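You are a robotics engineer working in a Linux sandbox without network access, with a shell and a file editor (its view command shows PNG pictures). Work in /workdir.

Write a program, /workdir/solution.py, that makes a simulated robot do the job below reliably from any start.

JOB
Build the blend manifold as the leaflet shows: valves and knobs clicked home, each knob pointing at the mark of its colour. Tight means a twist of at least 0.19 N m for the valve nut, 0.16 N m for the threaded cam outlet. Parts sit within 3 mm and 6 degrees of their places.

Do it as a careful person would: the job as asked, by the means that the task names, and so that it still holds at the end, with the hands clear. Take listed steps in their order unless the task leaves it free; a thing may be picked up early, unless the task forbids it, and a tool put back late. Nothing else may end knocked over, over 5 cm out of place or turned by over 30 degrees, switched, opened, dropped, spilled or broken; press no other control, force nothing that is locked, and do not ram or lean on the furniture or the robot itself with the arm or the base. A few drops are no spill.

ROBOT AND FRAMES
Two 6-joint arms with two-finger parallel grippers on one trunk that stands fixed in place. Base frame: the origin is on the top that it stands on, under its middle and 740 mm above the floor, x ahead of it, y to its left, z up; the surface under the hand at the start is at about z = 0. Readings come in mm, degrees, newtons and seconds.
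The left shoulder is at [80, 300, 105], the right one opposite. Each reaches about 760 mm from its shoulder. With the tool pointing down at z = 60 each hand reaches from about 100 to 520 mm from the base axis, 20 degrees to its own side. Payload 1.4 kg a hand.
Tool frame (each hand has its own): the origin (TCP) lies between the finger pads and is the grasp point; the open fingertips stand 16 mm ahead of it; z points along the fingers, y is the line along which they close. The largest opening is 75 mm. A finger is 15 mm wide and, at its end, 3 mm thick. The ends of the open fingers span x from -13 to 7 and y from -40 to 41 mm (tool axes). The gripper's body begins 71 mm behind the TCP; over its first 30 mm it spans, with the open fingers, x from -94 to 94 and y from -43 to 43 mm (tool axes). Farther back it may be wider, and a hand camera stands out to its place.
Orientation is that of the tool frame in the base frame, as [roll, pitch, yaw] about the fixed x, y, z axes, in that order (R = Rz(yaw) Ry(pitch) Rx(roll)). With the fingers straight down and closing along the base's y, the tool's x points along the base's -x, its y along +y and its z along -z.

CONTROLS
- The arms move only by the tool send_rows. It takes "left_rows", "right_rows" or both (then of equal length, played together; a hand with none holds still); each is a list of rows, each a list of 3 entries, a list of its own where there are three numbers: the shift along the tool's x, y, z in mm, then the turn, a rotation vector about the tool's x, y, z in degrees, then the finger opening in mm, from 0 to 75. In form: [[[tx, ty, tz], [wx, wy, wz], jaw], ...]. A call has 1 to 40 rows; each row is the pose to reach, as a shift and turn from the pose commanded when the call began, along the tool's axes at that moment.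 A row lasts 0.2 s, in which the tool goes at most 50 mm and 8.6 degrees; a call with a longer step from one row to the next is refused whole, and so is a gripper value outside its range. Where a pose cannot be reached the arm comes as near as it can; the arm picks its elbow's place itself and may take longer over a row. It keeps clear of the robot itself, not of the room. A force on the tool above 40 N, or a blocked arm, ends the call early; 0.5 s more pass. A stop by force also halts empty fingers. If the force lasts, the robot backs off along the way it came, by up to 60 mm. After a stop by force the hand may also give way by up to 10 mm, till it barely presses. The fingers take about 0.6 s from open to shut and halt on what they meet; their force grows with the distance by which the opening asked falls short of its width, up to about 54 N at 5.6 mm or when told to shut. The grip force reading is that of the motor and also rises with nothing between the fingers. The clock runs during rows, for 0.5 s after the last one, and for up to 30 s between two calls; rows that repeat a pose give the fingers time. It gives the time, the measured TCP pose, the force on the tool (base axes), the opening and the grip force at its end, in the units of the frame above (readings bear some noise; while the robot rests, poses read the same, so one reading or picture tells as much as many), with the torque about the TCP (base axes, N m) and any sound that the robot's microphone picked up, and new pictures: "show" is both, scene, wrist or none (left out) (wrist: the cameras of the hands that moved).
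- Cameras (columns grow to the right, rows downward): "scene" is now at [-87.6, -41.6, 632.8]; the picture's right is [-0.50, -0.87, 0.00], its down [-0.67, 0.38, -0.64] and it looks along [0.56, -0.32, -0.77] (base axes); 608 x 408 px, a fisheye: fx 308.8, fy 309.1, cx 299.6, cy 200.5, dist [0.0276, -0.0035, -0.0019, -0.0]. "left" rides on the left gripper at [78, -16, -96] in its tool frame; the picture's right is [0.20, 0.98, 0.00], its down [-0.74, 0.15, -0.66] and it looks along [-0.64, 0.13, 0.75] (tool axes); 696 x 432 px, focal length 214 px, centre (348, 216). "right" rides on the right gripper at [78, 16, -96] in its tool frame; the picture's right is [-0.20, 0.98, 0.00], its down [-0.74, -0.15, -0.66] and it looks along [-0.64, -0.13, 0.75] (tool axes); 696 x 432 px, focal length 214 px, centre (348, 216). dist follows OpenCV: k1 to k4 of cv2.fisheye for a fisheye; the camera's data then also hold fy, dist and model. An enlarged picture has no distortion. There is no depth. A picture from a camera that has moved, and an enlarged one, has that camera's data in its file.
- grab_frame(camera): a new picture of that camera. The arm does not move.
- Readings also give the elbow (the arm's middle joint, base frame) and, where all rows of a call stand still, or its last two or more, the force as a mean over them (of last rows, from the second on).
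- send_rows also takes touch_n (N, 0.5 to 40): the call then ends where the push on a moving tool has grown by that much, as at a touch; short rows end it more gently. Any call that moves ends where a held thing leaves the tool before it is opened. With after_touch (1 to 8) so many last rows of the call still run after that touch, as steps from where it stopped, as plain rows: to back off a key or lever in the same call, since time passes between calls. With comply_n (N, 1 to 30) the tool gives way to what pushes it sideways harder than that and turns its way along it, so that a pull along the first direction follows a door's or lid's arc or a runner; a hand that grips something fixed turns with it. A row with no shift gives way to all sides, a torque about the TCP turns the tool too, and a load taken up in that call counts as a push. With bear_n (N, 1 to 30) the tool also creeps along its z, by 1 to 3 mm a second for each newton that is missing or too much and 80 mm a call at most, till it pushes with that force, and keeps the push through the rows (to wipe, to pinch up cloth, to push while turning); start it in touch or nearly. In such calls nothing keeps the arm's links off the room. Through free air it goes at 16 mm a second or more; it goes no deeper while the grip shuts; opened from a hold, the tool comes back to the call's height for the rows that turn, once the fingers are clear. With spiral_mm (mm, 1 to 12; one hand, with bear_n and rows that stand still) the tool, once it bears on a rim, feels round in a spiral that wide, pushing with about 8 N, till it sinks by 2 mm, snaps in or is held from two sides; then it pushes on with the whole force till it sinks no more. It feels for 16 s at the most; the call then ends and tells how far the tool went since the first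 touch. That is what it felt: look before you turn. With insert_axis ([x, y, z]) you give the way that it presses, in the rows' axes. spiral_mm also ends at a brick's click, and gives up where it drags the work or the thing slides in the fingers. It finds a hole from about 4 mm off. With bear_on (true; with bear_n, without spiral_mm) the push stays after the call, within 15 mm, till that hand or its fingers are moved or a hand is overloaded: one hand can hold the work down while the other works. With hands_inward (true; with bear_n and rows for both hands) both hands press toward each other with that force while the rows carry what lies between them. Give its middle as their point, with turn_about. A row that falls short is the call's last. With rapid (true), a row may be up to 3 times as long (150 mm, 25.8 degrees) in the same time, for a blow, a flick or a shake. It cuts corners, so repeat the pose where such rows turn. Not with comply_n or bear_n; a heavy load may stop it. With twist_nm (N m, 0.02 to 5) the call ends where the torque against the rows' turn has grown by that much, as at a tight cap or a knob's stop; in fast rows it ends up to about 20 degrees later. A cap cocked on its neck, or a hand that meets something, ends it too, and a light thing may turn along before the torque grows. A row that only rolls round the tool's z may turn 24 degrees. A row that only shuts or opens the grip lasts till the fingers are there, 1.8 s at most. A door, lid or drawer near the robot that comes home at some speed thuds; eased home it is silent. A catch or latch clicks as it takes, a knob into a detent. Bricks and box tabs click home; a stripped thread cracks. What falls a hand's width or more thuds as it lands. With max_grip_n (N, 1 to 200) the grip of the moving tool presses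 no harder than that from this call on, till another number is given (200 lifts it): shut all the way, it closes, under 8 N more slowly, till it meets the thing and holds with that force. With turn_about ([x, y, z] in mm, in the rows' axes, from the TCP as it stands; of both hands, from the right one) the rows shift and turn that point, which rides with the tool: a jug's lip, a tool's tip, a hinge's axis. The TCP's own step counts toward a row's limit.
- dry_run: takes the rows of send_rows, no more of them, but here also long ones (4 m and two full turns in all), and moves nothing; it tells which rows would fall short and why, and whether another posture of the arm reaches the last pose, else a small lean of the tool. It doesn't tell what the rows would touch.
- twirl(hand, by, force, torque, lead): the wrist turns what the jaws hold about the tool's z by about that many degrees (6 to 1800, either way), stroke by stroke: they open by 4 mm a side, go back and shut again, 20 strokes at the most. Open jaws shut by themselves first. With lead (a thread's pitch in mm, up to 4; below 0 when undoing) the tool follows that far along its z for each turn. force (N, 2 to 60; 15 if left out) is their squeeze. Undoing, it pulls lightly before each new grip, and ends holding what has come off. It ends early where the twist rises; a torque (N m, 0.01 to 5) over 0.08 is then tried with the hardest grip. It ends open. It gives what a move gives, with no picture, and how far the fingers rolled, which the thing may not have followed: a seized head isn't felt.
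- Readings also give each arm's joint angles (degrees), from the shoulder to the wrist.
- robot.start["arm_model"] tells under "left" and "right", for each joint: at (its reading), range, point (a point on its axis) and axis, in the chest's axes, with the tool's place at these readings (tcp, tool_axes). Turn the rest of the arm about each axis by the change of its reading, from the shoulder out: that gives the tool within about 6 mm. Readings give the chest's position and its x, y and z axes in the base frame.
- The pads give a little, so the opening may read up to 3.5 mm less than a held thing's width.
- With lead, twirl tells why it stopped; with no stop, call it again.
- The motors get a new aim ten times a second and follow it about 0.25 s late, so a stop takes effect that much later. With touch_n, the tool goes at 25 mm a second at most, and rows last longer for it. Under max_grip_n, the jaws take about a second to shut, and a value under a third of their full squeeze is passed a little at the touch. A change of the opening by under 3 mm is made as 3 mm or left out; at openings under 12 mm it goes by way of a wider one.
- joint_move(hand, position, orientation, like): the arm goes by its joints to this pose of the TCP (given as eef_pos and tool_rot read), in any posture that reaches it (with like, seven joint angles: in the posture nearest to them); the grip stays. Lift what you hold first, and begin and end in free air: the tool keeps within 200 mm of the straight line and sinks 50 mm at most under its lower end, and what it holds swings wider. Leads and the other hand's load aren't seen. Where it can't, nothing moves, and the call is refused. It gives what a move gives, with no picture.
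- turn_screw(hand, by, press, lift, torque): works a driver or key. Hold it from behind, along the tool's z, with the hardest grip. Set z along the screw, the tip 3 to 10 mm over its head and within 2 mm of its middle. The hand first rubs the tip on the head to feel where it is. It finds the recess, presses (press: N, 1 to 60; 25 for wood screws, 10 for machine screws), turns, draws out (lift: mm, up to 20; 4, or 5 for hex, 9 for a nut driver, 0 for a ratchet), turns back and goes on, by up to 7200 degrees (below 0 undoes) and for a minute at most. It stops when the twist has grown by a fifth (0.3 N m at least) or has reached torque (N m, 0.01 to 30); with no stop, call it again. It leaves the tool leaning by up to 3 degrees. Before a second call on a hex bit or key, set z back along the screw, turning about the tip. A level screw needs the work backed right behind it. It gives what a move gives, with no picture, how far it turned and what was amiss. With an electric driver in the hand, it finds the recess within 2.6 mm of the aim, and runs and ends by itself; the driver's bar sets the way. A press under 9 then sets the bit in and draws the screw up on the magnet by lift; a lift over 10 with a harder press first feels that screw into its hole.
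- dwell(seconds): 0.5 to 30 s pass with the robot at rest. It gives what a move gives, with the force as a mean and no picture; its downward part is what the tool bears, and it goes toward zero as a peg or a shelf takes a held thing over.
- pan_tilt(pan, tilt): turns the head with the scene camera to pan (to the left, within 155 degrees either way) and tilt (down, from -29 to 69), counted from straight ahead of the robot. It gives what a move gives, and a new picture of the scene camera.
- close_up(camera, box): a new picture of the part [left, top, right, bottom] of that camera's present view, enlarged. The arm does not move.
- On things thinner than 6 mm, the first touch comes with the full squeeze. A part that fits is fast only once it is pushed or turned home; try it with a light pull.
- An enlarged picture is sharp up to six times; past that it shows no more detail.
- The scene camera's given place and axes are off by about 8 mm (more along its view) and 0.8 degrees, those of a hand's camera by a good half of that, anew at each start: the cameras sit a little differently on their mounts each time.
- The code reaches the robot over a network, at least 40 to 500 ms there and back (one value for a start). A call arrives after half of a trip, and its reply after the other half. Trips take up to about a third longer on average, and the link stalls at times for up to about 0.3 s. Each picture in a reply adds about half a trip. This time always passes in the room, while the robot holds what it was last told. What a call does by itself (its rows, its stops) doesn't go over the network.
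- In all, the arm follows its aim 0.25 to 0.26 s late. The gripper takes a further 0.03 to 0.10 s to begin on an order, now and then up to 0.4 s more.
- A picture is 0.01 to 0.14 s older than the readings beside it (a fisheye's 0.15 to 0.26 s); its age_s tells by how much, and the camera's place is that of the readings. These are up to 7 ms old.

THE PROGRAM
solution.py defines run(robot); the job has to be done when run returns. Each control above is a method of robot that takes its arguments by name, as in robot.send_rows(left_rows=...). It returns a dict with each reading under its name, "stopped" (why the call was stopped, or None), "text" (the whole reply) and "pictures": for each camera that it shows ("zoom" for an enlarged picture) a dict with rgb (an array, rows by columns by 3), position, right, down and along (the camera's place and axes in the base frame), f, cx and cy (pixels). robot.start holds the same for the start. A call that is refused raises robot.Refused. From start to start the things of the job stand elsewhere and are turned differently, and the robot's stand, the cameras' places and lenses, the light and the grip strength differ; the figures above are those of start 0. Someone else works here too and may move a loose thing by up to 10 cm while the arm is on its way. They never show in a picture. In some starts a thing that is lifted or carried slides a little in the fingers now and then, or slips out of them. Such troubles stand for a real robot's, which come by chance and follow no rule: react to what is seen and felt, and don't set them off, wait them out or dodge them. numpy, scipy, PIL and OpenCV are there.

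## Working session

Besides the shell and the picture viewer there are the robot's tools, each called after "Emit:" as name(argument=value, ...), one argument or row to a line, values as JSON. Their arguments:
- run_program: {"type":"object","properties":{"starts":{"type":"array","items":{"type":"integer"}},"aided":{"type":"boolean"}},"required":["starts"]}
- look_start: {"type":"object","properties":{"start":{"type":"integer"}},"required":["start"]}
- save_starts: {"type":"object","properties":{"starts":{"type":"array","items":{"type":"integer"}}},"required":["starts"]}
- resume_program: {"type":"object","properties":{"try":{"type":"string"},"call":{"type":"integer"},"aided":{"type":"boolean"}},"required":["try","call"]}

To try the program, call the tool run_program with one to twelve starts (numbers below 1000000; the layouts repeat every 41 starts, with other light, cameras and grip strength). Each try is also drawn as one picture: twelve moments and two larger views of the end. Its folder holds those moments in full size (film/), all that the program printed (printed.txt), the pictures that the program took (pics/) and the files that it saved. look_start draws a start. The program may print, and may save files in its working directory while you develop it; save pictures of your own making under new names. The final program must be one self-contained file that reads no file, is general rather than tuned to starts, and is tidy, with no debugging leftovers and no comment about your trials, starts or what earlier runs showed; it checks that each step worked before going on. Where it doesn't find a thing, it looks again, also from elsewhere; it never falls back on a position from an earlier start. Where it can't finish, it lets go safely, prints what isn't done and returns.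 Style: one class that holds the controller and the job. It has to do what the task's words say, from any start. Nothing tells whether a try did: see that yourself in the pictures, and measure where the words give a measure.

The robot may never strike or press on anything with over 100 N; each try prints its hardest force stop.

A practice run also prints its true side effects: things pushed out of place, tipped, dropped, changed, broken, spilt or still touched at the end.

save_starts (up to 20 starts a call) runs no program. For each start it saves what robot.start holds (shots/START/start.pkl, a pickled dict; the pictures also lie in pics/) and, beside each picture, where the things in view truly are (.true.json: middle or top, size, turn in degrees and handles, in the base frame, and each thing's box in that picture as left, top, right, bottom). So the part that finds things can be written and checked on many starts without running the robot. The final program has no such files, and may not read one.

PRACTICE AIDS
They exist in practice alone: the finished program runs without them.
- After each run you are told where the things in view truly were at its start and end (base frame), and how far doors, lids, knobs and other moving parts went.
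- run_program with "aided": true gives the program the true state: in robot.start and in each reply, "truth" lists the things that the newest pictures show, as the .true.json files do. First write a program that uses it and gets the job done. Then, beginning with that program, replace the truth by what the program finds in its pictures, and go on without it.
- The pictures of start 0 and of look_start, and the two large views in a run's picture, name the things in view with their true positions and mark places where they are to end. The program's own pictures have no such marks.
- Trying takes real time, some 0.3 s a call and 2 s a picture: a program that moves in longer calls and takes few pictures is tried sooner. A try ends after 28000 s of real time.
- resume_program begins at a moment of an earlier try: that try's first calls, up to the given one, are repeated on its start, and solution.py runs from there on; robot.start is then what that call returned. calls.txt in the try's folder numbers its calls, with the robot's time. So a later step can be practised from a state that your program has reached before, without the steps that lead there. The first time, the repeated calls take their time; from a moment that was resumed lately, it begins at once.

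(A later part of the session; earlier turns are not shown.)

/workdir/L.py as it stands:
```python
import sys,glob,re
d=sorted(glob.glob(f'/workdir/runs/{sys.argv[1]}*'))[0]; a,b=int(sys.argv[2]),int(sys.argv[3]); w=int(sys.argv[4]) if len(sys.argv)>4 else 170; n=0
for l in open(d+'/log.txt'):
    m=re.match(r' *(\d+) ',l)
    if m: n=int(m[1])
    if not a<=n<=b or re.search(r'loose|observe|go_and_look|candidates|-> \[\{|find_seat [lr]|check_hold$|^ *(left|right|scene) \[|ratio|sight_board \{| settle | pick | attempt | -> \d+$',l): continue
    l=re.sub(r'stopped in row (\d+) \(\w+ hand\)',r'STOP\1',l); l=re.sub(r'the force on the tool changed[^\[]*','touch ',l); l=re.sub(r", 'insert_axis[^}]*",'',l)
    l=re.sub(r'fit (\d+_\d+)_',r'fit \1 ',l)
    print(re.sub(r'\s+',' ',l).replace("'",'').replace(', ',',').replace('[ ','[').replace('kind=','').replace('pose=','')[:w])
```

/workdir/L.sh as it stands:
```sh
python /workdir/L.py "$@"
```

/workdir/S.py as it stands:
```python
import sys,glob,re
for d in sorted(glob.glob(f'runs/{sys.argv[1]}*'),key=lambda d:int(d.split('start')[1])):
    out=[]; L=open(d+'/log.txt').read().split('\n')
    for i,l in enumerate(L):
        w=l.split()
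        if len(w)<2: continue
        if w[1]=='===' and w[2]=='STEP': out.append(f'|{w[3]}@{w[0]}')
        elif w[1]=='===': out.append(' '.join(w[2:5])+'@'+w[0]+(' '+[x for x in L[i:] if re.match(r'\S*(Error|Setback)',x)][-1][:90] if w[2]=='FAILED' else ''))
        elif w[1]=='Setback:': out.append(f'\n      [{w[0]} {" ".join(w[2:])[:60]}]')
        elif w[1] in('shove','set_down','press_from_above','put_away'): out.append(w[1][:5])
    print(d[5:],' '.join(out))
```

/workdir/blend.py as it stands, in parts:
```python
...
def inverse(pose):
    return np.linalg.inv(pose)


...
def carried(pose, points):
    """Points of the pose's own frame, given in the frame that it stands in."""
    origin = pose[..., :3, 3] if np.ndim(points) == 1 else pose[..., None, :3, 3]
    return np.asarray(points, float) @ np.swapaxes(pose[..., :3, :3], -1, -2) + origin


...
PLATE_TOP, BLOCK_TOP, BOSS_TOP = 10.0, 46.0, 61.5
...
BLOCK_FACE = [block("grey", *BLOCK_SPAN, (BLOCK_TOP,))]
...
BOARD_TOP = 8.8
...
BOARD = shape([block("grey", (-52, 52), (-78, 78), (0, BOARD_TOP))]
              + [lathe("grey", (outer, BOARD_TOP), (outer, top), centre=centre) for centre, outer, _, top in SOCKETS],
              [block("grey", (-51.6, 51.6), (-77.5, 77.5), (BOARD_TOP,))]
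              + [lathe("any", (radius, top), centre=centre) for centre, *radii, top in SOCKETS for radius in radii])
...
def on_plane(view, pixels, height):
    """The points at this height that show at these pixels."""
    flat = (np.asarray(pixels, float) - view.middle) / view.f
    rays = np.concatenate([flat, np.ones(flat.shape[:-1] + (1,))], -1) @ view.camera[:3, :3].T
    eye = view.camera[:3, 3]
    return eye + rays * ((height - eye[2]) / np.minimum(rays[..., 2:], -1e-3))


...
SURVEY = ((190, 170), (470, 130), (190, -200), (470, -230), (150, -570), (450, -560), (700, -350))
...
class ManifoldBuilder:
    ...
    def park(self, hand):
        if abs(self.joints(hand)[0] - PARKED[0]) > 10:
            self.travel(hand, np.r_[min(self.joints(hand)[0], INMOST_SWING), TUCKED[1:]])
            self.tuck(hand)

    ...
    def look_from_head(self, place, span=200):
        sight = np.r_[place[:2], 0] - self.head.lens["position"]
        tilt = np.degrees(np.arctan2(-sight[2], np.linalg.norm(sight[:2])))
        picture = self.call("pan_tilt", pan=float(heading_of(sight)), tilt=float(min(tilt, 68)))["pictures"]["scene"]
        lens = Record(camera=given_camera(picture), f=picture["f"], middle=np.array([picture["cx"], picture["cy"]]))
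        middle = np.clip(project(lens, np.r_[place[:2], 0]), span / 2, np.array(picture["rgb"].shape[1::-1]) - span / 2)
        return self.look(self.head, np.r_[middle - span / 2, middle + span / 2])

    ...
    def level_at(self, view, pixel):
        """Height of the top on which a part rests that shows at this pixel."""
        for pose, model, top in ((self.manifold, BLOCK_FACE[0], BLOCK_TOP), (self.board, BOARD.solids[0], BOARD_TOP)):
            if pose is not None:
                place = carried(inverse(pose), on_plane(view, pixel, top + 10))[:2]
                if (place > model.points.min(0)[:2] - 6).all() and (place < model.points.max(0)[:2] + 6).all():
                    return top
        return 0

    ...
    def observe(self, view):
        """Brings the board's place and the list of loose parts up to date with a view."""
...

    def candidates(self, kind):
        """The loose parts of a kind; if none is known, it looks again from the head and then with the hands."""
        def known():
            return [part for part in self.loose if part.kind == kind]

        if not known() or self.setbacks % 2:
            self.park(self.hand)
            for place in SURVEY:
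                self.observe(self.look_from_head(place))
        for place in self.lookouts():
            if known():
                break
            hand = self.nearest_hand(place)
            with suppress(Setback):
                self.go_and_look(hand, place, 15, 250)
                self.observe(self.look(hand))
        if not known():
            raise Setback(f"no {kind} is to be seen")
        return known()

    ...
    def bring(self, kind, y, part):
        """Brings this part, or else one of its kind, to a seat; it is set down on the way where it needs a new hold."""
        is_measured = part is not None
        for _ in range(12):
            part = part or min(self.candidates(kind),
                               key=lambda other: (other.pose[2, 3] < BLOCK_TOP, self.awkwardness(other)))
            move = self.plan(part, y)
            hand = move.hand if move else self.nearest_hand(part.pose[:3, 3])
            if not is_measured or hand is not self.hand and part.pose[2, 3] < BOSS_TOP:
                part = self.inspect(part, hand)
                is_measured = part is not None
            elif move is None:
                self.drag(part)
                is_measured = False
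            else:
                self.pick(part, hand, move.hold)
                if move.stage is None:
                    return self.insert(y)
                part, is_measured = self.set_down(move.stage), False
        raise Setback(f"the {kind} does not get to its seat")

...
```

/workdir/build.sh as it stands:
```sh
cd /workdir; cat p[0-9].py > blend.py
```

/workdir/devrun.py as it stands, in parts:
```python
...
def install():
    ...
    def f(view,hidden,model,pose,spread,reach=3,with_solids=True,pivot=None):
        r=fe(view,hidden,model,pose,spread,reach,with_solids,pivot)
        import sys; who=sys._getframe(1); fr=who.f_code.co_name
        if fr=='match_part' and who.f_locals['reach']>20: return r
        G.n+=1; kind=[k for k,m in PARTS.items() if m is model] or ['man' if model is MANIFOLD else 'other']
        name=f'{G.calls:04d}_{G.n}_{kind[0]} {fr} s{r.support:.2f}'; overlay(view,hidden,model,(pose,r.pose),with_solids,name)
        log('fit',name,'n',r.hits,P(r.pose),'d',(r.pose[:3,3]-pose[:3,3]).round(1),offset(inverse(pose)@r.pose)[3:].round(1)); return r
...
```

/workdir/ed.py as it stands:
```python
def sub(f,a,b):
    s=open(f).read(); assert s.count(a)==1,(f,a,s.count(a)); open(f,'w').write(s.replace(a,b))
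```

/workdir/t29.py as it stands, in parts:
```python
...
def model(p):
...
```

```bash
cd /workdir; python S.py 073 | cut -c1-400; grep -h "FLIPPED" runs/073_*/log.txt | cut -c1-200; grep -l VALUEERROR runs/073*/log.txt
```

```text
073_start205 put_a set_d put_a set_d FLIPPED [('nut', 0),@207 |0@207 |1@229 |2@251 |3@277 set_d |4@321 set_d |5@375 set_d |6@420 |7@511 |8@606 set_d set_d |9@750 |10@780 |11@829 set_d set_d |12@891 set_d DONE real 1957@1016
073_start207 put_a set_d put_a set_d FLIPPED [('nut', 180),@215 |0@215 |1@240 |2@268 |3@300 set_d |4@352 set_d |5@405 set_d |6@449 |7@541 |8@631 set_d |9@748 set_d set_d |10@834 |11@867 |12@901 DONE real 2279@1003
073_start209 put_a set_d put_a set_d put_a set_d FLIPPED [('nut', 0),@209 |0@209 |1@236 |2@269 |3@291 set_d |4@338 set_d set_d |5@409 set_d set_d |6@486 |7@578 |8@685 set_d 
      [726 the nut is no longer where it was.] |9@880 |10@908 set_d set_d set_d |11@996 |12@1028 DONE real 2742@1124
073_start211 put_a set_d put_a set_d put_a set_d put_a set_d FLIPPED [('nut', 0),@193 |0@193 |1@219 
      [228 the fingers did not shut on the ball.] 
      [474 the ball does not get to its seat.] |2@501 |3@524 set_d |4@580 set_d |5@626 set_d |6@702 |7@795 |8@886 |9@978 set_d |10@1025 |11@1051 |12@1079 set_d DONE real 2176@1191
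073_start215 FLIPPED [('nut', 180),@276 |0@276 |1@298 |2@326 |3@352 set_d |4@402 set_d |5@458 set_d set_d |6@526 set_d set_d |7@699 |8@887 
      [960 no nut is to be seen.] 
      [1040 no nut is to be seen.] 
      [1119 no nut is to be seen.] 
      [1198 no nut is to be seen.] 
      [1277 no nut is to be seen.] 
      [1358 no nut is to be seen.] 
      [1438 no nut is to be seen.] 
      [1518 no nut is to be seen.] FAILED Traceback (most@1520 blend.Setback: a step has failed again and again
073_start218 put_a set_d put_a set_d FLIPPED [('nut', 0),@213 |0@213 |1@236 |2@258 |3@280 set_d set_d |4@354 set_d |5@404 set_d |6@457 
      [462 the nut is no longer where it was.] |7@578 |8@695 set_d set_d |9@856 
      [935 no blue is to be seen.] 
      [1020 no blue is to be seen.] 
      [1107 no blue is to be seen.] 
      [1235 no blue is to be seen.] 
      [1322 no blue is to be seen.] 
      [1407 no blue is to be seen.] 
      [1494 no blue is to be seen.] 
      [1664 no blue is to be seen.] FAILED Traceback (most@1666 blend.Setback: a step has failed again and again
073_start220 put_a set_d put_a set_d FLIPPED [('nut', 0),@204 |0@204 |1@228 |2@254 |3@295 set_d |4@347 set_d set_d |5@418 set_d |6@461 |7@553 |8@650 set_d 
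      [673 the nut is no longer where it was.] set_d |9@808 
      [906 the blue does not go onto its seat.] put_a set_d set_d |10@979 set_d |11@1032 set_d |12@1078 set_d DONE real 2508@1197
073_start224 put_a set_d FLIPPED [('nut', 180),@176 |0@176 |1@199 |2@226 |3@270 set_d |4@322 set_d |5@377 set_d |6@430 |7@527 |8@624 set_d |9@753 
      [784 the blue does not sit right.] |10@789 
      [873 the yellow does not get to its seat.] 
      [1014 the yellow does not get to its seat.] 
      [1064 the fingers did not shut on the yellow.] set_d |11@1132 |12@1162 set_d DONE real 2707@1306
073_start231 put_a set_d put_a set_d put_a set_d put_a set_d FLIPPED [('nut', 0),@252 |0@252 |1@277 |2@302 |3@326 set_d set_d |4@403 set_d |5@460 set_d |6@508 |7@603 |8@696 set_d set_d |9@824 set_d set_d |10@891 |11@934 |12@962 set_d DONE real 2441@1102
073_start233 put_a set_d put_a set_d put_a set_d put_a set_d FLIPPED [('nut', 0),@242 |0@242 |1@266 |2@289 |3@312 |4@340 set_d |5@388 set_d |6@431 |7@526 set_d |8@647 set_d set_d |9@781 |10@808 |11@859 |12@887 set_d DONE real 1900@1004
 207  === FLIPPED [('nut', 0), ('blue', 0), ('green', 180), ('nut', 180), ('yellow', 0), ('nut', 0)]
 215  === FLIPPED [('nut', 180), ('blue', 180), ('nut', 0), ('yellow', 0), ('nut', 0), ('green', 0)]
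 209  === FLIPPED [('nut', 0), ('blue', 0), ('nut', 0), ('yellow', 180), ('nut', 180), ('green', 0)]
 193  === FLIPPED [('nut', 0), ('nut', 0), ('blue', 0), ('yellow', 0), ('green', 0)]
 276  === FLIPPED [('nut', 180), ('blue', 90), ('yellow', 91), ('nut', 180), ('green', 180)]
 213  === FLIPPED [('nut', 0), ('nut', 0), ('nut', 180), ('yellow', 0), ('green', 0)]
 204  === FLIPPED [('nut', 0), ('blue', 89), ('nut', 0), ('nut', 180), ('yellow', 0), ('green', 0)]
 176  === FLIPPED [('nut', 180), ('nut', 0), ('blue', 0), ('yellow', 0), ('green', 0)]
 252  === FLIPPED [('nut', 0), ('nut', 0), ('blue', 180), ('yellow', 0), ('nut', 180), ('green', 0)]
 242  === FLIPPED [('nut', 0), ('blue', 0), ('yellow', 0), ('nut', 180), ('green', 0)]
```

```bash
cd /workdir; sh L.sh 073_start211 219 300 170 | grep -v " \. " | head -70
```

```text
 219 -> {ball [340.1 -145.3 34. ] t0 h180} 
 219 === STEP 1 (ball,37.5) t 395.9 real 390 
 219 bring ball 37.50 None 
 219 plan {ball [371.2 51.2 15. ] t0 h0} 37.50 
 219 plan {ball [371.2 51.2 15. ] t0 h0} 37.50 True 
 219 inspect {ball [371.2 51.2 15. ] t0 h0} right 
 221 fit 0221_407 other sight_board s0.86 n 532 [339.2 59.5 -0.1] t0 h-15 d [-0.3 -0.6 -0.1] [0.3 0.4 -0.2] 
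 221 fit 0221_408 ball <genexpr> s0.61 n 27 [375.6 197. 8. ] t0 h-0 d [0. 0.6 0. ] [0. 0. -0.1] 
 221 fit 0221_409 valve <genexpr> s0.64 n 78 [376.5 192.2 11.7] t109 h-154 d [0.2 -1.2 0.2] [4.1 -0.5 -0.6] 
 221 fit 0221_410 ball <genexpr> s1.00 n 39 [369.5 52.4 14.8] t0 h1 d [0. 0.4 -2. ] [0. 0.1 1. ] 
 221 fit 0221_411 ball <genexpr> s0.58 n 25 [268.8 -85.1 8. ] t0 h2 d [-1.4 -0.3 0. ] [0. -0. 2.2] 
 221 fit 0221_412 valve <genexpr> s0.53 n 54 [272. -86.2 11.4] t109 h78 d [1. 0.6 -0.1] [-3. -0.6 -0.9] 
 221 fit 0221_413 nut <genexpr> s0.90 n 136 [126.3 -61.3 9.2] t0 h1 d [-1.2 0.1 0.2] [-0. 0. 0.8] 
 221 fit 0221_414 nut <genexpr> s0.50 n 109 [127.1 -61. 9.2] t180 h4 d [-0.4 0.4 0.2] [0. 0.1 -4. ] 
 221 fit 0221_415 nut <genexpr> s0.50 n 108 [127.1 -61. 9.2] t180 h-176 d [-0.4 0.4 0.2] [-0. -0.1 -4. ] 
 221 fit 0221_416 nut <genexpr> s0.89 n 134 [126.3 -61.3 9.2] t0 h-179 d [-1.2 0.1 0.2] [0. -0. 1.4] 
 221 fit 0221_417 nut <genexpr> s0.29 n 64 [142.2 -56.2 20.8] t95 h-121 d [-0.5 0. -0.2] [0.8 5.1 0.5] 
 221 fit 0221_418 nut <genexpr> s0.35 n 53 [143.6 -55.2 21.3] t84 h61 d [0.9 1. 0.3] [-0.5 -6.3 -0.6] 
 221 fit 0221_419 outlet <genexpr> s0.47 n 75 [134.4 -61.9 14.1] t99 h152 d [-0.5 0.4 0.1] [-1.7 3.1 -0.9] 
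 221 fit 0221_420 outlet <genexpr> s0.09 n 15 [143.4 -53.3 24.9] t0 h3 d [0.5 2.1 -0.1] [-0. -0. 2.7] 
 221 fit 0221_421 nut <genexpr> s0.84 n 122 [250.7 -57.1 9.6] t0 h-3 d [-1.6 -0.4 0.6] [0.1 0.2 -3.2] 
 221 fit 0221_422 nut <genexpr> s0.40 n 86 [250.7 -56.7 9.4] t180 h-5 d [-1.6 -0. 0.4] [-0.1 -0. 5. ] 
 221 fit 0221_423 nut <genexpr> s0.40 n 85 [250.7 -56.7 9.4] t180 h175 d [-1.6 -0. 0.4] [0.1 0. 5.2] 
 221 fit 0221_424 nut <genexpr> s0.83 n 121 [250.6 -57.2 9.4] t0 h178 d [-1.7 -0.5 0.4] [-0.1 -0.2 -1.7] 
 221 fit 0221_425 nut <genexpr> s0.38 n 67 [253.7 -47.1 20.6] t96 h-77 d [1. 0.3 -0.4] [1.8 6.2 0.5] 
 221 fit 0221_426 nut <genexpr> s0.36 n 54 [254.1 -47. 20.9] t87 h104 d [1.4 0.4 -0.1] [1.3 -3.5 -1. ] 
 221 fit 0221_427 outlet <genexpr> s0.33 n 56 [252.5 -48.9 14.2] t87 h30 d [1.2 0.4 0.2] [0.3 -8.9 -0.3] 
 221 fit 0221_428 green <genexpr> s0.76 n 105 [199.9 -55.8 9.7] t0 h-90 d [0.9 -0.2 0.2] [-0. 0. 0.5] 
 222 fit 0222_429 ball <genexpr> s1.00 n 39 [368.8 51.6 17.8] t0 h-0 d [-0.2 -0.4 1. ] [-0.1 0.1 -0.4] 
 222 -> {ball [368.8 51.6 17.8] t0 h0} 
 222 plan {ball [368.8 51.6 17.8] t0 h0} 37.50 
 222 -> {hand=right hold=[0. 0. 16.] t180 h0 stage=None cost=8.38} 
 223 last_look {ball [368.8 51.6 17.8] t0 h0} right [{valve [218.8 33.6 15.6] t72 h77} {outlet [468.1 -256. 14.1] t94 h-171} {blue [319.5 -682.1 8.8] t0 h-56} {yellow [22
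 224 fit 0224_430 ball last_look s0.98 n 41 [368.4 52.7 17.4] t0 h0 d [0.9 0.5 -0.4] [-0. 0. 0.] 
 224 -> [-0.4 1.1 -0.3] 
 228 SETBACK the fingers did not shut on the ball 
 228 Setback: the fingers did not shut on the ball. 
 228 recover 
 230 examine ball 37.50 
 232 fit 0232_431 man find_seat s0.94 n 262 [338.7 -258.4 0.1] t1 h-0 d [-0.8 -0.6 0.1] [0.2 0.5 -0.1] 
 233 bring ball 37.50 None 
 238 fit 0238_432 ball <genexpr> s0.48 n 20 [385.4 185.8 7.9] t0 h-1 d [-1.3 -1.3 -0.1] [0. 0. -0.9] 
 238 fit 0238_433 valve <genexpr> s0.50 n 71 [381.3 185.7 14.1] t95 h-156 d [1.5 -0.2 0.1] [5.5 5.3 -0.5] 
 238 fit 0238_434 valve <genexpr> s0.52 n 78 [382.1 185.8 11.6] t110 h-154 d [0.3 -0.7 0.1] [3.8 0.3 -0.7] 
 238 fit 0238_435 ball <genexpr> s0.50 n 20 [226. 35.5 8. ] t0 h-0 d [-0.3 2.6 -0. ] [-0. -0. -0.3] 
 238 fit 0238_436 valve <genexpr> s0.77 n 96 [222.4 31.1 13.7] t90 h69 d [-0.2 -0.1 -0.3] [6.4 0.2 1.5] 
 238 fit 0238_437 valve <genexpr> s0.79 n 98 [223.7 31.1 11.2] t91 h68 d [-0.2 -0.1 -0.3] [-8.4 -19. -0.6] 
 238 fit 0238_438 valve <genexpr> s0.80 n 99 [221.4 31.3 15.6] t73 h77 d [-0. 0.1 -0.4] [-2.2 1.2 1.4] 
 238 fit 0238_439 ball <genexpr> s0.69 n 29 [373.8 44.3 15.2] t0 h1 d [-0.2 0.3 -1.6] [-0.3 -0.1 0.5] 
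 238 fit 0238_440 nut <genexpr> s0.79 n 118 [132.9 -68.1 9.9] t0 h-3 d [-0.2 0.3 0.9] [-0.2 -0.1 -2.6] 
 238 fit 0238_441 nut <genexpr> s0.42 n 91 [132.7 -68. 9.7] t180 h-4 d [-0.4 0.5 0.7] [-0.1 -0.1 3.8] 
 238 fit 0238_442 nut <genexpr> s0.42 n 90 [132.7 -68. 9.7] t180 h176 d [-0.4 0.5 0.7] [0.1 0.1 3.8] 
 238 fit 0238_443 nut <genexpr> s0.79 n 118 [132.9 -68.1 9.9] t0 h177 d [-0.2 0.4 0.9] [0.2 0. -3.4] 
 238 fit 0238_444 nut <genexpr> s0.38 n 67 [128.7 -66. 21. ] t96 h-27 d [0.2 0.5 -0. ] [-3.6 5.8 -2.6] 
 238 fit 0238_445 nut <genexpr> s0.39 n 59 [128.6 -66. 20.8] t86 h152 d [0.1 0.5 -0.2] [-2.4 -4. -0.8] 
 238 fit 0238_446 outlet <genexpr> s0.24 n 41 [127.9 -65.1 14. ] t98 h-28 d [-0.8 0.8 -0. ] [-1.7 1.6 1. ] 
 238 fit 0238_447 outlet <genexpr> s0.26 n 32 [125. -71. 25.1] t0 h3 d [-0.8 -4.6 0.1] [0.1 -0. 3.3] 
 238 fit 0238_448 nut <genexpr> s0.85 n 127 [125.8 63.9 9.8] t0 h4 d [-0.2 0.3 0.8] [0. -0.1 4.1] 
 238 fit 0238_449 nut <genexpr> s0.45 n 97 [125.6 63.9 9.7] t180 h3 d [-0.4 0.2 0.7] [0. -0. -3.5] 
 238 fit 0238_450 nut <genexpr> s0.45 n 98 [125.6 63.9 9.7] t180 h-177 d [-0.5 0.2 0.7] [-0. 0. -3.4] 
 238 fit 0238_451 nut <genexpr> s0.85 n 127 [125.8 63.9 9.8] t0 h-176 d [-0.2 0.3 0.8] [-0. 0.1 3.5] 
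 238 fit 0238_452 nut <genexpr> s0.37 n 66 [122.1 63.4 20.9] t109 h-1 d [0.5 0.4 -0.1] [1.1 19.1 2.2] 
 238 fit 0238_453 nut <genexpr> s0.34 n 51 [121.2 63.3 21. ] t70 h179 d [-0.4 0.3 0. ] [0.8 -19.9 -1. ] 
 238 fit 0238_454 outlet <genexpr> s0.23 n 40 [119.9 62.5 13.8] t93 h15 d [-1.3 -0.6 -0.2] [0.1 -2.8 0.1] 
 238 fit 0238_455 outlet <genexpr> s0.31 n 36 [121.6 56.9 25.1] t0 h2 d [2.4 -2.4 0.1] [-0.1 -0. 2. ] 
 238 fit 0238_456 nut <genexpr> s0.85 n 78 [257.5 -63.9 9.1] t0 h-0 d [-0.7 1.8 0.1] [0. -0.1 -0.2] 
 238 fit 0238_457 nut <genexpr> s0.43 n 62 [257.1 -63.7 9.1] t180 h-0 d [-1.2 2. 0.1] [-0. 0. 0.2] 
 238 fit 0238_458 nut <genexpr> s0.43 n 62 [257.1 -63.7 9.1] t180 h180 d [-1.2 2. 0.1] [0. -0. 0.2] 
 238 fit 0238_459 nut <genexpr> s0.84 n 77 [257.5 -63.9 9. ] t0 h179 d [-0.7 1.8 0. ] [-0. 0.1 -0.7] 
 238 fit 0238_460 nut <genexpr> s0.27 n 37 [249.9 -60.2 21. ] t98 h-44 d [0.7 0.3 -0. ] [-1.5 8.2 -0.9] Traceback (most recent call last):
  File "/workdir/L.py", line 9, in <module>
    print(re.sub(r'\s+',' ',l).replace("'",'').replace(', ',',').replace('[ ','[').replace('kind=','').replace('pose=','')[:w])
    ~~~~~^^^^^^^^^^^^^^^^^^^^^^^^^^^^^^^^^^^^^^^^^^^^^^^^^^^^^^^^^^^^^^^^^^^^^^^^^^^^^^^^^^^^^^^^^^^^^^^^^^^^^^^^^^^^^^^^^^^^^^
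BrokenPipeError: [Errno 32] Broken pipe
```

```bash
cd /workdir; sh L.sh 073_start224 774 850 170 | grep -v " \. " | head -80
```

```text
 776 press right {} 
 779 -> True 
 779 -> True 
 779 let_go right 50.00 
 781 examine blue 112.50 
 783 fit 0783_745 man find_seat s0.80 n 82 [300.2 -104.3 0.8] t0 h1 d [0.4 0.2 0.8] [0.2 -0. 0.2] 
 784 fit 0784_746 blue examine s0.80 n 86 [0.1 112.1 88.7] t0 h173 d [0.1 -0.4 -1.3] [-0. -0.1 3.3] 
 784 fit 0784_747 blue examine s0.27 n 33 [-0.1 112.2 92.6] t5 h149 d [-0.1 -0.3 -3.4] [4.7 -0.7 -0.6] 
 784 -> {blue [299.1 7.7 88.7] t0 h174} 
 784 SETBACK the blue does not sit right 
 784 Setback: the blue does not sit right. 
 784 recover 
 786 examine blue 112.50 
 788 fit 0788_748 man find_seat s0.90 n 123 [299.1 -103.6 0.3] t0 h0 d [-0.7 0.8 0.3] [0.1 0. 0.1] 
 789 fit 0789_749 blue examine s0.97 n 127 [0.3 112.6 89.5] t0 h180 d [0.3 0.1 -0.5] [-0.5 0.1 -0.1] 
 789 fit 0789_750 blue examine s0.96 n 126 [0.3 112.6 89.6] t1 h180 d [0.3 0.1 -6.4] [-0.6 0.2 -10.1] 
 789 -> {blue [299.3 8.2 89.5] t0 h-180} 
 789 === STEP 10 (yellow,37.5) t 1605.6 real 1673 
 789 bring yellow 37.50 None 
 789 plan {yellow [619.1 -336.2 9.4] t0 h-66} 37.50 
 789 plan {yellow [619.1 -336.2 9.4] t0 h-66} 37.50 True 
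 789 inspect {yellow [619.1 -336.2 9.4] t0 h-66} right 
 792 fit 0792_751 yellow <genexpr> s0.73 n 101 [623.3 -341.1 9. ] t0 h-69 d [-0.4 0.6 -0.5] [0.2 0.1 5.5] 
 792 fit 0792_752 green <genexpr> s0.78 n 105 [437.2 -332.8 9.2] t0 h-50 d [0.6 0.8 -0.3] [0.1 -0.1 -5.4] 
 793 fit 0793_753 yellow <genexpr> s0.81 n 73 [623.4 -341.4 8.8] t0 h-70 d [-0.9 0.3 -0.7] [0.1 -0. 5. ] 
 793 -> {yellow [623.4 -341.4 8.8] t0 h-70} 
 793 plan {yellow [623.4 -341.4 8.8] t0 h-70} 37.50 
 793 plan {yellow [623.4 -341.4 8.8] t0 h-70} 37.50 True 
 793 drag {yellow [623.4 -341.4 8.8] t0 h-70} 
 800 plan {yellow [589. -370.4 8.8] t0 h-70} 37.50 
 800 -> {hand=right hold=[1.3 -0. 13.2] t150 h-180 stage=[310. -530. 9.5] t0 h-135 cost=10.67} 
 800 inspect {yellow [589. -370.4 8.8] t0 h-70} right 
 802 fit 0802_754 yellow <genexpr> s0.67 n 94 [624.3 -343.9 9. ] t0 h-67 d [0.2 -0.7 -0.5] [0.1 0.1 7.6] 
 802 fit 0802_755 green <genexpr> s0.82 n 108 [437.7 -334.1 9.5] t0 h-51 d [0.5 0.9 0. ] [0. 0. -6.] 
 803 plan {yellow [624.3 -343.9 9. ] t0 h-67} 37.50 
 803 plan {yellow [624.3 -343.9 9. ] t0 h-67} 37.50 True 
 803 -> {hand=right hold=[2.2 4.2 14.2] t135 h-180 stage=[320. -380. 9.5] t0 h-90 cost=15.65} 
 803 -> {hand=right hold=[2.2 4.2 14.2] t135 h-180 stage=[320. -380. 9.5] t0 h-90 cost=15.65} 
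 803 inspect {yellow [624.3 -343.9 9. ] t0 h-67} right 
 805 fit 0805_756 yellow <genexpr> s0.79 n 109 [623.4 -341.2 9. ] t0 h-70 d [-0.8 0.3 -0.5] [-0.1 -0.1 4.7] 
 805 fit 0805_757 green <genexpr> s0.74 n 90 [437.5 -332.3 9.5] t0 h-53 d [-1.1 -0. -0. ] [0. -0. 7.5] 
 806 fit 0806_758 yellow <genexpr> s0.96 n 125 [623.6 -341. 9. ] t0 h-71 d [-0.5 -0.9 -0.5] [-0.1 -0.1 4.5] 
 806 -> {yellow [623.6 -341. 9. ] t0 h-71} 
 806 plan {yellow [623.6 -341. 9. ] t0 h-71} 37.50 
 806 plan {yellow [623.6 -341. 9. ] t0 h-71} 37.50 True 
 806 drag {yellow [623.6 -341. 9. ] t0 h-71} 
 813 plan {yellow [589.1 -369.9 9. ] t0 h-71} 37.50 
 813 -> {hand=right hold=[1.3 -0. 13.2] t150 h-180 stage=[330. -450. 9.5] t0 h-135 cost=10.79} 
 813 inspect {yellow [589.1 -369.9 9. ] t0 h-71} right 
 815 fit 0815_759 yellow <genexpr> s0.86 n 119 [623.1 -343.7 8.4] t0 h-69 d [0.1 0.2 -1.1] [0. -0.1 6. ] 
 815 fit 0815_760 green <genexpr> s0.86 n 89 [437.2 -334. 9.6] t0 h-51 d [2.7 0.3 0.1] [-0.1 0.1 -6.1] 
 816 plan {yellow [623.1 -343.7 8.4] t0 h-69} 37.50 
 816 plan {yellow [623.1 -343.7 8.4] t0 h-69} 37.50 True 
 816 -> {hand=right hold=[2.2 4.2 14.2] t135 h-180 stage=[280. -440. 9.5] t0 h180 cost=15.65} 
 816 -> {hand=right hold=[2.2 4.2 14.2] t135 h-180 stage=[280. -440. 9.5] t0 h180 cost=15.65} 
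 816 inspect {yellow [623.1 -343.7 8.4] t0 h-69} right 
 818 fit 0818_761 yellow <genexpr> s0.73 n 102 [624.2 -341.6 8.5] t0 h-68 d [-0.6 -1.1 -1. ] [0.1 0. 7. ] 
 818 fit 0818_762 green <genexpr> s0.82 n 110 [437.3 -332.7 9.6] t0 h-50 d [1. 1. 0.1] [0.1 -0.1 -5.3] 
 823 fit 0823_763 outlet <genexpr> s0.69 n 106 [432. 125.7 13.7] t98 h119 d [2.1 0.8 -0.3] [0.5 1.5 -2.7] 
 825 fit 0825_764 outlet <genexpr> s0.75 n 117 [432.5 125.7 13.7] t97 h120 d [1.9 1.2 -0.3] [-0.3 1.3 -1.9] 
 827 fit 0827_765 green <genexpr> s0.79 n 106 [434.8 -328. 9.7] t0 h-52 d [-1. 0.8 0.2] [0. -0. 7.7] 
 829 fit 0829_766 yellow <genexpr> s0.72 n 83 [619.7 -334.3 9.4] t0 h-67 d [0.3 -0.5 -0.1] [-0. 0.1 7.9] 
 829 fit 0829_767 green <genexpr> s0.89 n 120 [434.8 -328.7 9.5] t0 h-52 d [-0.8 0.6 0. ] [-0. 0. 7.5] 
 833 fit 0833_768 yellow <genexpr> s0.66 n 91 [620. -333.8 9.4] t0 h-65 d [0.1 -1. -0.1] [-0. 0. 10.2] 
 833 fit 0833_769 green <genexpr> s0.78 n 104 [433.5 -327.2 9.7] t0 h-52 d [-0.7 0.7 0.2] [0. -0. -7.4] 
 835 fit 0835_770 yellow <genexpr> s0.72 n 84 [620.3 -335.1 9.4] t0 h-68 d [0.4 -1.1 -0.1] [-0.1 0. 7. ] 
 835 fit 0835_771 green <genexpr> s0.88 n 119 [434.7 -329.8 9.7] t0 h-51 d [-0.5 1.5 0.2] [0. 0. -6.] 
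 835 plan {yellow [620. -333.8 9.4] t0 h-65} 37.50 
 835 plan {yellow [620. -333.8 9.4] t0 h-65} 37.50 True 
 835 inspect {yellow [620. -333.8 9.4] t0 h-65} right 
 838 fit 0838_772 yellow <genexpr> s0.78 n 104 [623.9 -342.5 8.7] t0 h-70 d [-0.2 -0.8 -0.8] [0.1 0. 5.3] 
 838 fit 0838_773 green <genexpr> s0.71 n 97 [437.6 -333.8 9.7] t0 h-50 d [1.6 0. 0.2] [0. -0. -5.4] 
 843 fit 0843_774 outlet <genexpr> s0.78 n 120 [431.9 125.9 13.6] t98 h119 d [2. 1.1 -0.4] [0.7 1.7 1.9] 
 845 fit 0845_775 outlet <genexpr> s0.72 n 113 [432.7 125.7 13.8] t97 h121 d [2. 1.1 -0.2] [-0.7 1.4 0.4] 
 847 fit 0847_776 green <genexpr> s0.81 n 108 [434.7 -328. 9.7] t0 h-52 d [-1.1 0.8 0.2] [0. -0. 7.6] 
 849 fit 0849_777 yellow <genexpr> s0.74 n 84 [619.3 -335.3 9.5] t0 h-65 d [0.2 -1.1 -0. ] [-0.1 0. 9.6] 
 849 fit 0849_778 green <genexpr> s0.88 n 118 [434.5 -329. 9.5] t0 h-52 d [-1.1 0.5 0. ] [0. 0. 8.3] 
```

```bash
cd /workdir; sh L.sh 073_start211 222 501 150 > a.txt; grep -v " fit \|plan " a.txt | cut -c1-130 | head -48; echo; sh L.sh 073_start224 793 800 150 | cut -c1-140
```

```text
 222 -> {ball [368.8 51.6 17.8] t0 h0} 
 222 -> {hand=right hold=[0. 0. 16.] t180 h0 stage=None cost=8.38} 
 223 . r 4 [370. 50.8 69.8] t1 r-104 F [-2.7,-3.6,-1.3] Tz -0.04 w 34.0 
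 223 last_look {ball [368.8 51.6 17.8] t0 h0} right [{valve [218.8 33.6 15.6] t72 h77} {outlet [468.1 -256. 14.1] t94 h-171} {blue
 224 -> [-0.4 1.1 -0.3] 
 225 . r 3 [368.6 51. 49.9] t0 r-104 F [0.9,0.0,0.8] Tz 0.01 w 34.0 
 226 . r 2 [367.7 52.5 48.5] t0 r-104 F [-2.9,-2.5,-0.9] Tz -0.03 w 34.0 
 227 . r 9 {touch_n: 7} [368.1 51.2 33.3] t0 r-104 F [0.5,-0.1,0.2] Tz -0.01 w 34.0 
 228 . r 3 {max_grip_n: 20} [368.3 51.9 32.7] t0 r-104 F [0.4,1.4,1.1] Tz -0.01 w 27.5 
 228 SETBACK the fingers did not shut on the ball 
 228 Setback: the fingers did not shut on the ball. 
 228 recover 
 229 . r 3 [368.8 52.5 33.3] t0 r-104 F [-1.5,-2.5,-0.4] Tz -0.01 w 37.5 
 230 . r 4 [368.3 53. 68.1] t0 r-104 F [-1.7,-3.5,-1.1] Tz 0.04 w 37.5 
 230 examine ball 37.50 
 231 . r 8 [332.9 -173.1 121.6] t22 r-83 F [-0.2,0.4,1.3] Tz 0.03 w 37.5 
 233 bring ball 37.50 None 
 234 . r 14 [228.7 -137.1 204.1] t16 r7 F [-1.7,-1.9,-2.1] Tz 0.02 w 37.5 
 235 . r 23 [-50.7 -503.4 198.1] t15 r7 F [-0.5,-1.6,2.0] Tz -0.03 w 37.5 
 236 . r 10 [-277.6 -578.6 172. ] t19 r7 F [3.1,1.8,-1.6] Tz 0.02 w 37.5 
 250 -> {hand=right hold=[0. 0. 11.] t180 h0 stage=None cost=0.64} 
 250 inspect {ball [388.3 -154. 54.3] t0 h0} right 
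 251 . r 19 [207.7 -480.1 204.8] t16 r6 F [-0.6,1.1,-2.3] Tz -0.03 w 37.5 
 252 . r 14 [411.7 -157.7 128.9] t18 r43 F [-0.2,0.8,0.4] Tz -0.05 w 37.5 
 255 . r 7 [289.9 -251.5 205.2] t17 r7 F [0.9,0.3,1.3] Tz -0.01 w 37.5 
 256 . r 29 [-277.5 -580.9 173.9] t19 r7 F [0.8,1.0,1.0] Tz 0.01 w 37.5 
 270 -> {hand=right hold=[0. 0. 11.] t180 h0 stage=None cost=0.61} 
 270 inspect {ball [388.2 -154. 54.3] t0 h0} right 
 271 . r 19 [206.9 -477.3 203. ] t16 r6 F [0.0,0.4,-2.3] Tz 0.02 w 37.5 
 272 . r 15 [420.5 -160.1 124.9] t11 r14 F [-3.5,-0.8,-1.9] Tz -0.03 w 37.5 
 275 . r 6 [280.9 -222.5 204.5] t16 r7 F [0.7,0.3,1.6] Tz -0.03 w 37.5 
 276 . r 30 [-277.4 -580.8 174.6] t19 r7 F [0.6,-0.1,1.6] Tz 0.01 w 37.5 
 290 -> {hand=right hold=[0. 0. 11.] t180 h0 stage=None cost=0.36} 
 290 inspect {ball [388.2 -154. 54.3] t0 h0} right 
 291 . r 19 [208.4 -479.8 205.2] t16 r6 F [-1.2,0.0,-1.4] Tz 0.01 w 37.5 
 292 . r 15 [423.1 -134.8 113.2] t17 r22 F [-3.5,-1.3,-1.8] Tz 0.0 w 37.5 
 295 . r 7 [283.2 -233. 204.9] t16 r7 F [2.4,0.4,1.7] Tz 0.01 w 37.5 
 296 . r 29 [-276.6 -578.9 174.5] t19 r7 F [1.8,1.3,-1.7] Tz 0.0 w 37.5 
 310 -> {hand=right hold=[0. 0. 11.] t180 h0 stage=None cost=0.69} 
 310 inspect {ball [388.4 -153.9 54.2] t0 h0} right 
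 311 . r 19 [207.5 -478.4 203.8] t16 r6 F [-1.0,1.5,-3.0] Tz 0.01 w 37.5 
 312 . r 15 [435.2 -146.9 122.9] t21 r44 F [-2.9,-0.9,-1.3] Tz 0.0 w 37.5 
 315 . r 7 [284.6 -234.4 204.5] t16 r7 F [1.1,0.8,1.5] Tz 0.02 w 37.5 
 316 . r 29 [-277.2 -581.9 172.9] t19 r7 F [2.7,1.8,-1.5] Tz 0.02 w 37.5 
 330 -> {hand=right hold=[0. 0. 11.] t180 h0 stage=None cost=0.58} 
 330 inspect {ball [388.1 -154. 54.4] t0 h0} right 
 331 . r 19 [208.2 -477.4 203.3] t16 r7 F [-1.2,1.1,-1.5] Tz 0.01 w 37.5 
 332 . r 15 [415.8 -156.9 140.8] t21 r29 F [-1.9,0.2,0.4] Tz -0.04 w 37.5 

 793 fit 0793_753 yellow <genexpr> s0.81 n 73 [623.4 -341.4 8.8] t0 h-70 d [-0.9 0.3 -0.7] [0.1 -0. 5. ] 
 793 -> {yellow [623.4 -341.4 8.8] t0 h-70} 
 793 plan {yellow [623.4 -341.4 8.8] t0 h-70} 37.50 
 793 plan {yellow [623.4 -341.4 8.8] t0 h-70} 37.50 True 
 793 drag {yellow [623.4 -341.4 8.8] t0 h-70} 
 794 . r 20 [611.3 -347.9 60.6] t48 r-28 F [5.2,-1.7,-0.2] Tz -0.06 w 7.3 
 795 . r 3 [613.3 -347.5 38.9] t48 r-28 F [-1.5,-0.9,0.0] Tz -0.03 w 7.3 
 796 . r 11 {touch_n: 7} [623.9 -347.4 31.5] t51 r-28 F [-0.5,-0.7,4.9] Tz -0.05 w 7.3 
 797 . r 2 [623.8 -348.1 31.6] t51 r-28 F [0.7,-0.4,4.6] Tz -0.04 w 7.3 
 798 . r 2 [623.6 -348.1 31.8] t50 r-28 F [-1.8,0.7,2.5] Tz -0.03 w 7.3 
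 799 . r 16 {bear_n: 4} [594.1 -369.7 14. ] t49 r-31 F [-0.2,-0.6,0.3] Tz 0.01 w 7.3 
 800 . r 4 [592.6 -368.9 43.3] t48 r-31 F [-0.4,0.7,-1.7] Tz -0.01 w 7.3 
 800 plan {yellow [589. -370.4 8.8] t0 h-70} 37.50 
 800 -> {hand=right hold=[1.3 -0. 13.2] t150 h-180 stage=[310. -530. 9.5] t0 h-135 cost=10.67} 
 800 inspect {yellow [589. -370.4 8.8] t0 h-70} right 
```

```bash
cd /workdir; grep -c " drag " runs/06[239]*/log.txt | grep -v ":0"; echo; sh L.sh 073_start211 238 275 150 | grep "ball" | cut -c1-120; echo; sh L.sh 073_start211 472 501 150 | grep "ball" | cut -c1-120;  sh L.sh 073_start211 180 219 150 | grep "ball" | cut -c1-120
```

```text
runs/062_start51/log.txt:1

 238 fit 0238_432 ball <genexpr> s0.48 n 20 [385.4 185.8 7.9] t0 h-1 d [-1.3 -1.3 -0.1] [0. 0. -0.9] 
 238 fit 0238_435 ball <genexpr> s0.50 n 20 [226. 35.5 8. ] t0 h-0 d [-0.3 2.6 -0. ] [-0. -0. -0.3] 
 238 fit 0238_439 ball <genexpr> s0.69 n 29 [373.8 44.3 15.2] t0 h1 d [-0.2 0.3 -1.6] [-0.3 -0.1 0.5] 
 240 fit 0240_465 ball <genexpr> s0.43 n 18 [381.7 187.2 7.9] t0 h-0 d [-1.4 -1.6 -0.1] [-0. -0. -0.2] 
 240 fit 0240_468 ball <genexpr> s0.25 n 10 [218.4 29.6 7.9] t0 h-0 d [-2.6 -0.8 -0.1] [0. -0. -0.3] 
 240 fit 0240_472 ball <genexpr> s0.65 n 28 [370. 46.4 15.3] t0 h0 d [-0.3 0.2 -1.5] [0.4 0.1 0.2] 
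 240 fit 0240_473 ball <genexpr> s0.44 n 12 [270.5 -94.1 7.9] t0 h1 d [-1.5 0.3 -0.1] [-0. 0. 0.8] 
 242 fit 0242_483 ball <genexpr> s0.29 n 8 [216.8 34.8 7.9] t0 h0 d [-2.6 0.6 -0.1] [-0. 0. 0.2] 
 242 fit 0242_487 ball <genexpr> s0.44 n 12 [269.9 -91.6 8. ] t0 h0 d [-0.4 -0.3 -0. ] [-0. 0. 0.1] 
 242 fit 0242_489 ball <genexpr> s0.83 n 15 [388.3 -154. 54.3] t0 h-0 d [0.4 0.1 0.3] [-0.3 0. -0.1] 
 244 fit 0244_520 ball <genexpr> s0.35 n 14 [225.2 30.2 8.1] t0 h-0 d [2.3 -1.5 0.1] [0. -0. -0.3] 
 244 fit 0244_524 ball <genexpr> s0.48 n 14 [269.2 -90.1 7.9] t0 h-0 d [-1.3 -0.1 -0.1] [0. 0. -0.3] 
 244 fit 0244_527 ball <genexpr> s0.65 n 28 [367.8 49.5 15.3] t0 h-0 d [-0.3 0.1 -1.5] [-0.2 -0.1 -0.4] 
 244 fit 0244_528 ball <genexpr> s0.77 n 17 [429.9 -164.4 8. ] t0 h1 d [0.2 0.5 -0. ] [0. 0. 0.6] 
 250 fit 0250_549 ball <genexpr> s0.67 n 16 [429.7 -163.8 8. ] t0 h0 d [-0.2 -0.4 -0. ] [-0. -0. 0.2] 
 250 plan {ball [388.3 -154. 54.3] t0 h0} 37.50 
 250 inspect {ball [388.3 -154. 54.3] t0 h0} right 
 253 fit 0253_554 ball <genexpr> s0.58 n 19 [428.2 -163.7 7.9] t0 h-0 d [-0.3 0.2 -0.1] [0. 0. -0.2] 
 258 fit 0258_558 ball <genexpr> s0.43 n 18 [386. 186.4 7.9] t0 h-1 d [-1.2 -1. -0.1] [-0. 0. -1.] 
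 258 fit 0258_561 ball <genexpr> s0.28 n 11 [221.8 27.3 7.9] t0 h0 d [-2.8 -0.8 -0.1] [0. -0. 0.3] 
 258 fit 0258_565 ball <genexpr> s0.67 n 28 [373.7 44.5 15.2] t0 h1 d [-0.2 0.3 -1.6] [-0.3 -0.1 0.7] 
 260 fit 0260_591 ball <genexpr> s0.48 n 20 [381.6 187.2 7.9] t0 h-0 d [-1.4 -1.4 -0.1] [0. -0. -0.2] 
 260 fit 0260_594 ball <genexpr> s0.28 n 11 [221.1 33.7 8. ] t0 h-0 d [-1. 1.7 -0. ] [-0. 0. -0.1] 
 260 fit 0260_598 ball <genexpr> s0.65 n 28 [370. 46.4 15.3] t0 h-0 d [-0.3 0.1 -1.5] [-0. -0. -0.] 
 260 fit 0260_599 ball <genexpr> s0.54 n 15 [270.6 -94.1 7.9] t0 h1 d [-1.4 0.3 -0.1] [0. 0. 0.8] 
 262 fit 0262_609 ball <genexpr> s0.37 n 13 [215.2 35.1 7.9] t0 h0 d [-2.7 0.6 -0.1] [-0. 0. 0.2] 
 262 fit 0262_613 ball <genexpr> s0.48 n 14 [269.5 -91.3 8. ] t0 h0 d [-0.8 -0.1 -0. ] [-0. 0. 0.2] 
 262 fit 0262_615 ball <genexpr> s0.83 n 15 [388.2 -154. 54.3] t0 h-0 d [0.4 0.2 0.3] [-0.3 0.1 -0.3] 
 264 fit 0264_646 ball <genexpr> s0.33 n 13 [225.7 30.8 8.1] t0 h-1 d [2.6 -0.8 0.1] [-0. 0. -1.] 
 264 fit 0264_650 ball <genexpr> s0.65 n 28 [367.9 49.3 15.4] t0 h0 d [-0.3 0.1 -1.4] [-0.2 0.1 0.3] 
 264 fit 0264_651 ball <genexpr> s0.41 n 12 [269.1 -90.5 7.9] t0 h-1 d [-1.5 -0.2 -0.1] [0. 0. -0.8] 
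 264 fit 0264_654 ball <genexpr> s0.76 n 16 [430. -164.4 8. ] t0 h1 d [-0.1 -0.4 -0. ] [0. 0. 0.5] 
 270 fit 0270_675 ball <genexpr> s0.62 n 15 [429.6 -163.7 8. ] t0 h-0 d [-0.3 -0.5 -0. ] [-0. -0. -0.3] 
 270 plan {ball [388.2 -154. 54.3] t0 h0} 37.50 
 270 inspect {ball [388.2 -154. 54.3] t0 h0} right 
 273 fit 0273_680 ball <genexpr> s0.59 n 26 [366.6 51.2 16.3] t0 h1 d [-0.2 -0.8 -0.5] [0.2 -0.1 0.8] 
 273 fit 0273_681 ball <genexpr> s0.50 n 20 [428.4 -164. 7.8] t0 h0 d [-1.6 0.9 -0.2] [0. -0. 0.4] 

 473 fit 0473_1957 ball <genexpr> s0.48 n 20 [262.8 -84.1 8. ] t0 h-2 d [-0.3 -0.5 0. ] [0. 0. -2.2] 
 473 fit 0473_1961 ball <genexpr> s0.29 n 12 [269.7 -80.5 8. ] t0 h-0 d [-0.9 0.3 0. ] [-0. 0. -0.3] 
 473 fit 0473_1965 ball <genexpr> s0.24 n 10 [305.9 -125.6 53.4] t0 h-1 d [-0.1 -2. -0.6] [-0.2 -0.3 -1.2] 
 473 fit 0473_1966 ball <genexpr> s0.52 n 23 [383.5 220.3 8. ] t0 h-0 d [-0.3 0.2 0. ] [-0. 0. -0.3] 
 473 fit 0473_1969 ball <genexpr> s0.47 n 19 [429.6 -163.1 7.8] t0 h1 d [-1.1 0.5 -0.2] [0. -0. 0.8] 
 473 fit 0473_1970 ball <genexpr> s0.59 n 26 [367.1 54.8 14.7] t0 h-1 d [0.3 -0.6 -2.1] [0.1 0.5 -0.6] 
 474 SETBACK the ball does not get to its seat 
 474 Setback: the ball does not get to its seat. 
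 476 examine ball 37.50 
 479 bring ball 37.50 None 
 479 plan {ball [429.6 -163.1 7.8] t0 h0} 37.50 
 479 inspect {ball [429.6 -163.1 7.8] t0 h0} right 
 481 fit 0481_1975 ball <genexpr> s0.56 n 24 [261.1 -95.2 8.1] t0 h-0 d [-1.1 0.9 0.1] [-0. -0. -0.3] 
 481 fit 0481_1979 ball <genexpr> s0.34 n 15 [204.1 52.1 7.7] t0 h0 d [0.9 -2. -0.3] [0. 0. 0.3] 
 481 fit 0481_1980 ball <genexpr> s0.59 n 23 [428.3 -162.5 7.8] t0 h2 d [-0.7 0.3 -0.2] [-0. 0. 1.8] 
 482 fit 0482_1992 ball <genexpr> s0.82 n 32 [428.9 -162.6 8. ] t0 h1 d [-0.6 0.1 -0. ] [-0. 0. 0.9] 
 482 -> {ball [428.9 -162.6 8. ] t0 h0} 
 482 plan {ball [428.9 -162.6 8. ] t0 h0} 37.50 
 483 last_look {ball [428.9 -162.6 8. ] t0 h0} right [{nut [128.6 -61.8 9.4] t0 h0} {blue [318.3 -679. 9.5] t0 h-45} {ye
 484 fit 0484_1993 ball last_look s0.90 n 26 [429.3 -164.1 7.5] t0 h0 d [0.6 0.3 -0.5] [0. 0. 0.] 
 489 fit 0489_1994 ball check_hold s0.50 n 10 [1.4 0. -11.7] t0 h-180 d [1.4 0. 0.9] [0. 0. 0.] 
 491 fit 0491_1995 ball check_hold s0.76 n 16 [1.1 -0. -11.1] t0 h180 d [-0.2 -0. 0.5] [0. 0. -0.] 
 498 examine ball 37.50 
 501 -> {ball [339.7 -220.3 34. ] t0 h180} 
 501 === STEP 2 (ball,-37.5) t 885.9 real 908 
 501 bring ball -37.50 None 
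 501 plan {ball [367.1 54.8 14.7] t0 h0} -37.50 
 501 plan {ball [367.1 54.8 14.7] t0 h0} -37.50 True 
 501 inspect {ball [367.1 54.8 14.7] t0 h0} right 
 193 === STEP 0 (ball,112.5) t 352.6 real 352 
 193 bring ball 112.50 None 
 193 plan {ball [206.9 106.2 7.9] t0 h0} 112.50 
 193 inspect {ball [206.9 106.2 7.9] t0 h0} right 
 196 fit 0196_367 ball <genexpr> s0.28 n 11 [218.1 33.1 8. ] t0 h1 d [0.4 1.9 -0. ] [0. 0. 0.6] 
 196 fit 0196_371 ball <genexpr> s0.47 n 21 [382.4 197.7 7.9] t0 h0 d [-0.9 0.2 -0.1] [-0. -0. 0.] 
 196 fit 0196_373 ball <genexpr> s0.77 n 30 [202.8 111. 7.6] t0 h1 d [0.6 -0.2 -0.4] [0. 0. 1.3] 
 196 fit 0196_374 ball <genexpr> s0.73 n 19 [272.5 -110.4 8.2] t0 h0 d [0.6 -0.7 0.2] [0. -0. 0.2] 
 197 fit 0197_401 ball <genexpr> s1.00 n 39 [202.2 110.7 8.4] t0 h-5 d [-0.5 -0.3 0.4] [0. 0. -4.5] 
 197 -> {ball [202.2 110.7 8.4] t0 h0} 
 197 plan {ball [202.2 110.7 8.4] t0 h0} 112.50 
 199 last_look {ball [202.2 110.7 8.4] t0 h0} right [{valve [218.8 33.6 15.6] t72 h77} {ball [371.2 51.2 15. ] t0 h0} {o
 200 fit 0200_402 ball last_look s0.93 n 39 [201.1 110.7 9.6] t0 h0 d [0.4 -0.2 1.1] [-0. -0. 0.] 
 205 fit 0205_403 ball check_hold s0.33 n 7 [-0. 0.2 -11.4] t0 h-180 d [-0. 0.2 -0.1] [0. -0. 0.] 
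 207 fit 0207_404 ball check_hold s0.10 n 2 [-0.1 0.1 -11.5] t0 h-180 d [-0.1 0.1 -0.1] [0. 0. 0.] 
 216 examine ball 112.50 
 219 -> {ball [340.1 -145.3 34. ] t0 h180} 
 219 === STEP 1 (ball,37.5) t 395.9 real 390 
 219 bring ball 37.50 None 
 219 plan {ball [371.2 51.2 15. ] t0 h0} 37.50 
 219 plan {ball [371.2 51.2 15. ] t0 h0} 37.50 True 
 219 inspect {ball [371.2 51.2 15. ] t0 h0} right 
```

```bash
cd /workdir; cat > e4.py <<'EOF'
from ed import sub
sub('p5.py','''        for pose, model, top in ((self.manifold, BLOCK_FACE[0], BLOCK_TOP), (self.board, BOARD.solids[0], BOARD_TOP)):
            if pose is not None:
                place = carried(inverse(pose), on_plane(view, pixel, top + 10))[:2]
                if (place > model.points.min(0)[:2] - 6).all() and (place < model.points.max(0)[:2] + 6).all():
                    return top
''','''        for pose, model, overhang in ((self.manifold, BLOCK_FACE[0], 0), (self.board, BOARD.solids[0], 6)):
            if pose is not None:
                low, high = model.points.min(0), model.points.max(0)
                place = carried(inverse(pose), on_plane(view, pixel, high[2] + 10))
                if (np.maximum(low - place, place - high)[:2] < overhang).all():
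                    return high[2]
''')
sub('p6.py','''    def candidates(self, kind):''','''    def survey(self):
        self.park(self.hand)
        for place in SURVEY:
            self.observe(self.look_from_head(place))

    def candidates(self, kind):''')
sub('p6.py','''        if not known() or self.setbacks % 2:
            self.park(self.hand)
            for place in SURVEY:
                self.observe(self.look_from_head(place))
''','''        if not known():
            self.survey()
''')
sub('p6.py','''        is_measured = part is not None
        for _ in range(12):
''','''        is_measured = part is not None
        if self.setbacks % 2 and not is_measured:
            self.survey()
        for _ in range(12):
''')
EOF
python e4.py; sh build.sh; awk 'length>120' blend.py | wc -l; cp stub_job.txt solution.py; python -c "
import solution, blend
print(blend.BLOCK_FACE[0].points.max(0), blend.BOARD.solids[0].points.max(0))"; sed -i "s/fr=who.f_code.co_name/who=who.f_back.f_back if 0 else who; who=who.f_back if who.f_code.co_name=='<genexpr>' else who; fr=who.f_code.co_name/" devrun.py; python -c "import solution"
```

```text
0
[ 45.1 152.3  46. ] [52.  78.   8.8]
```

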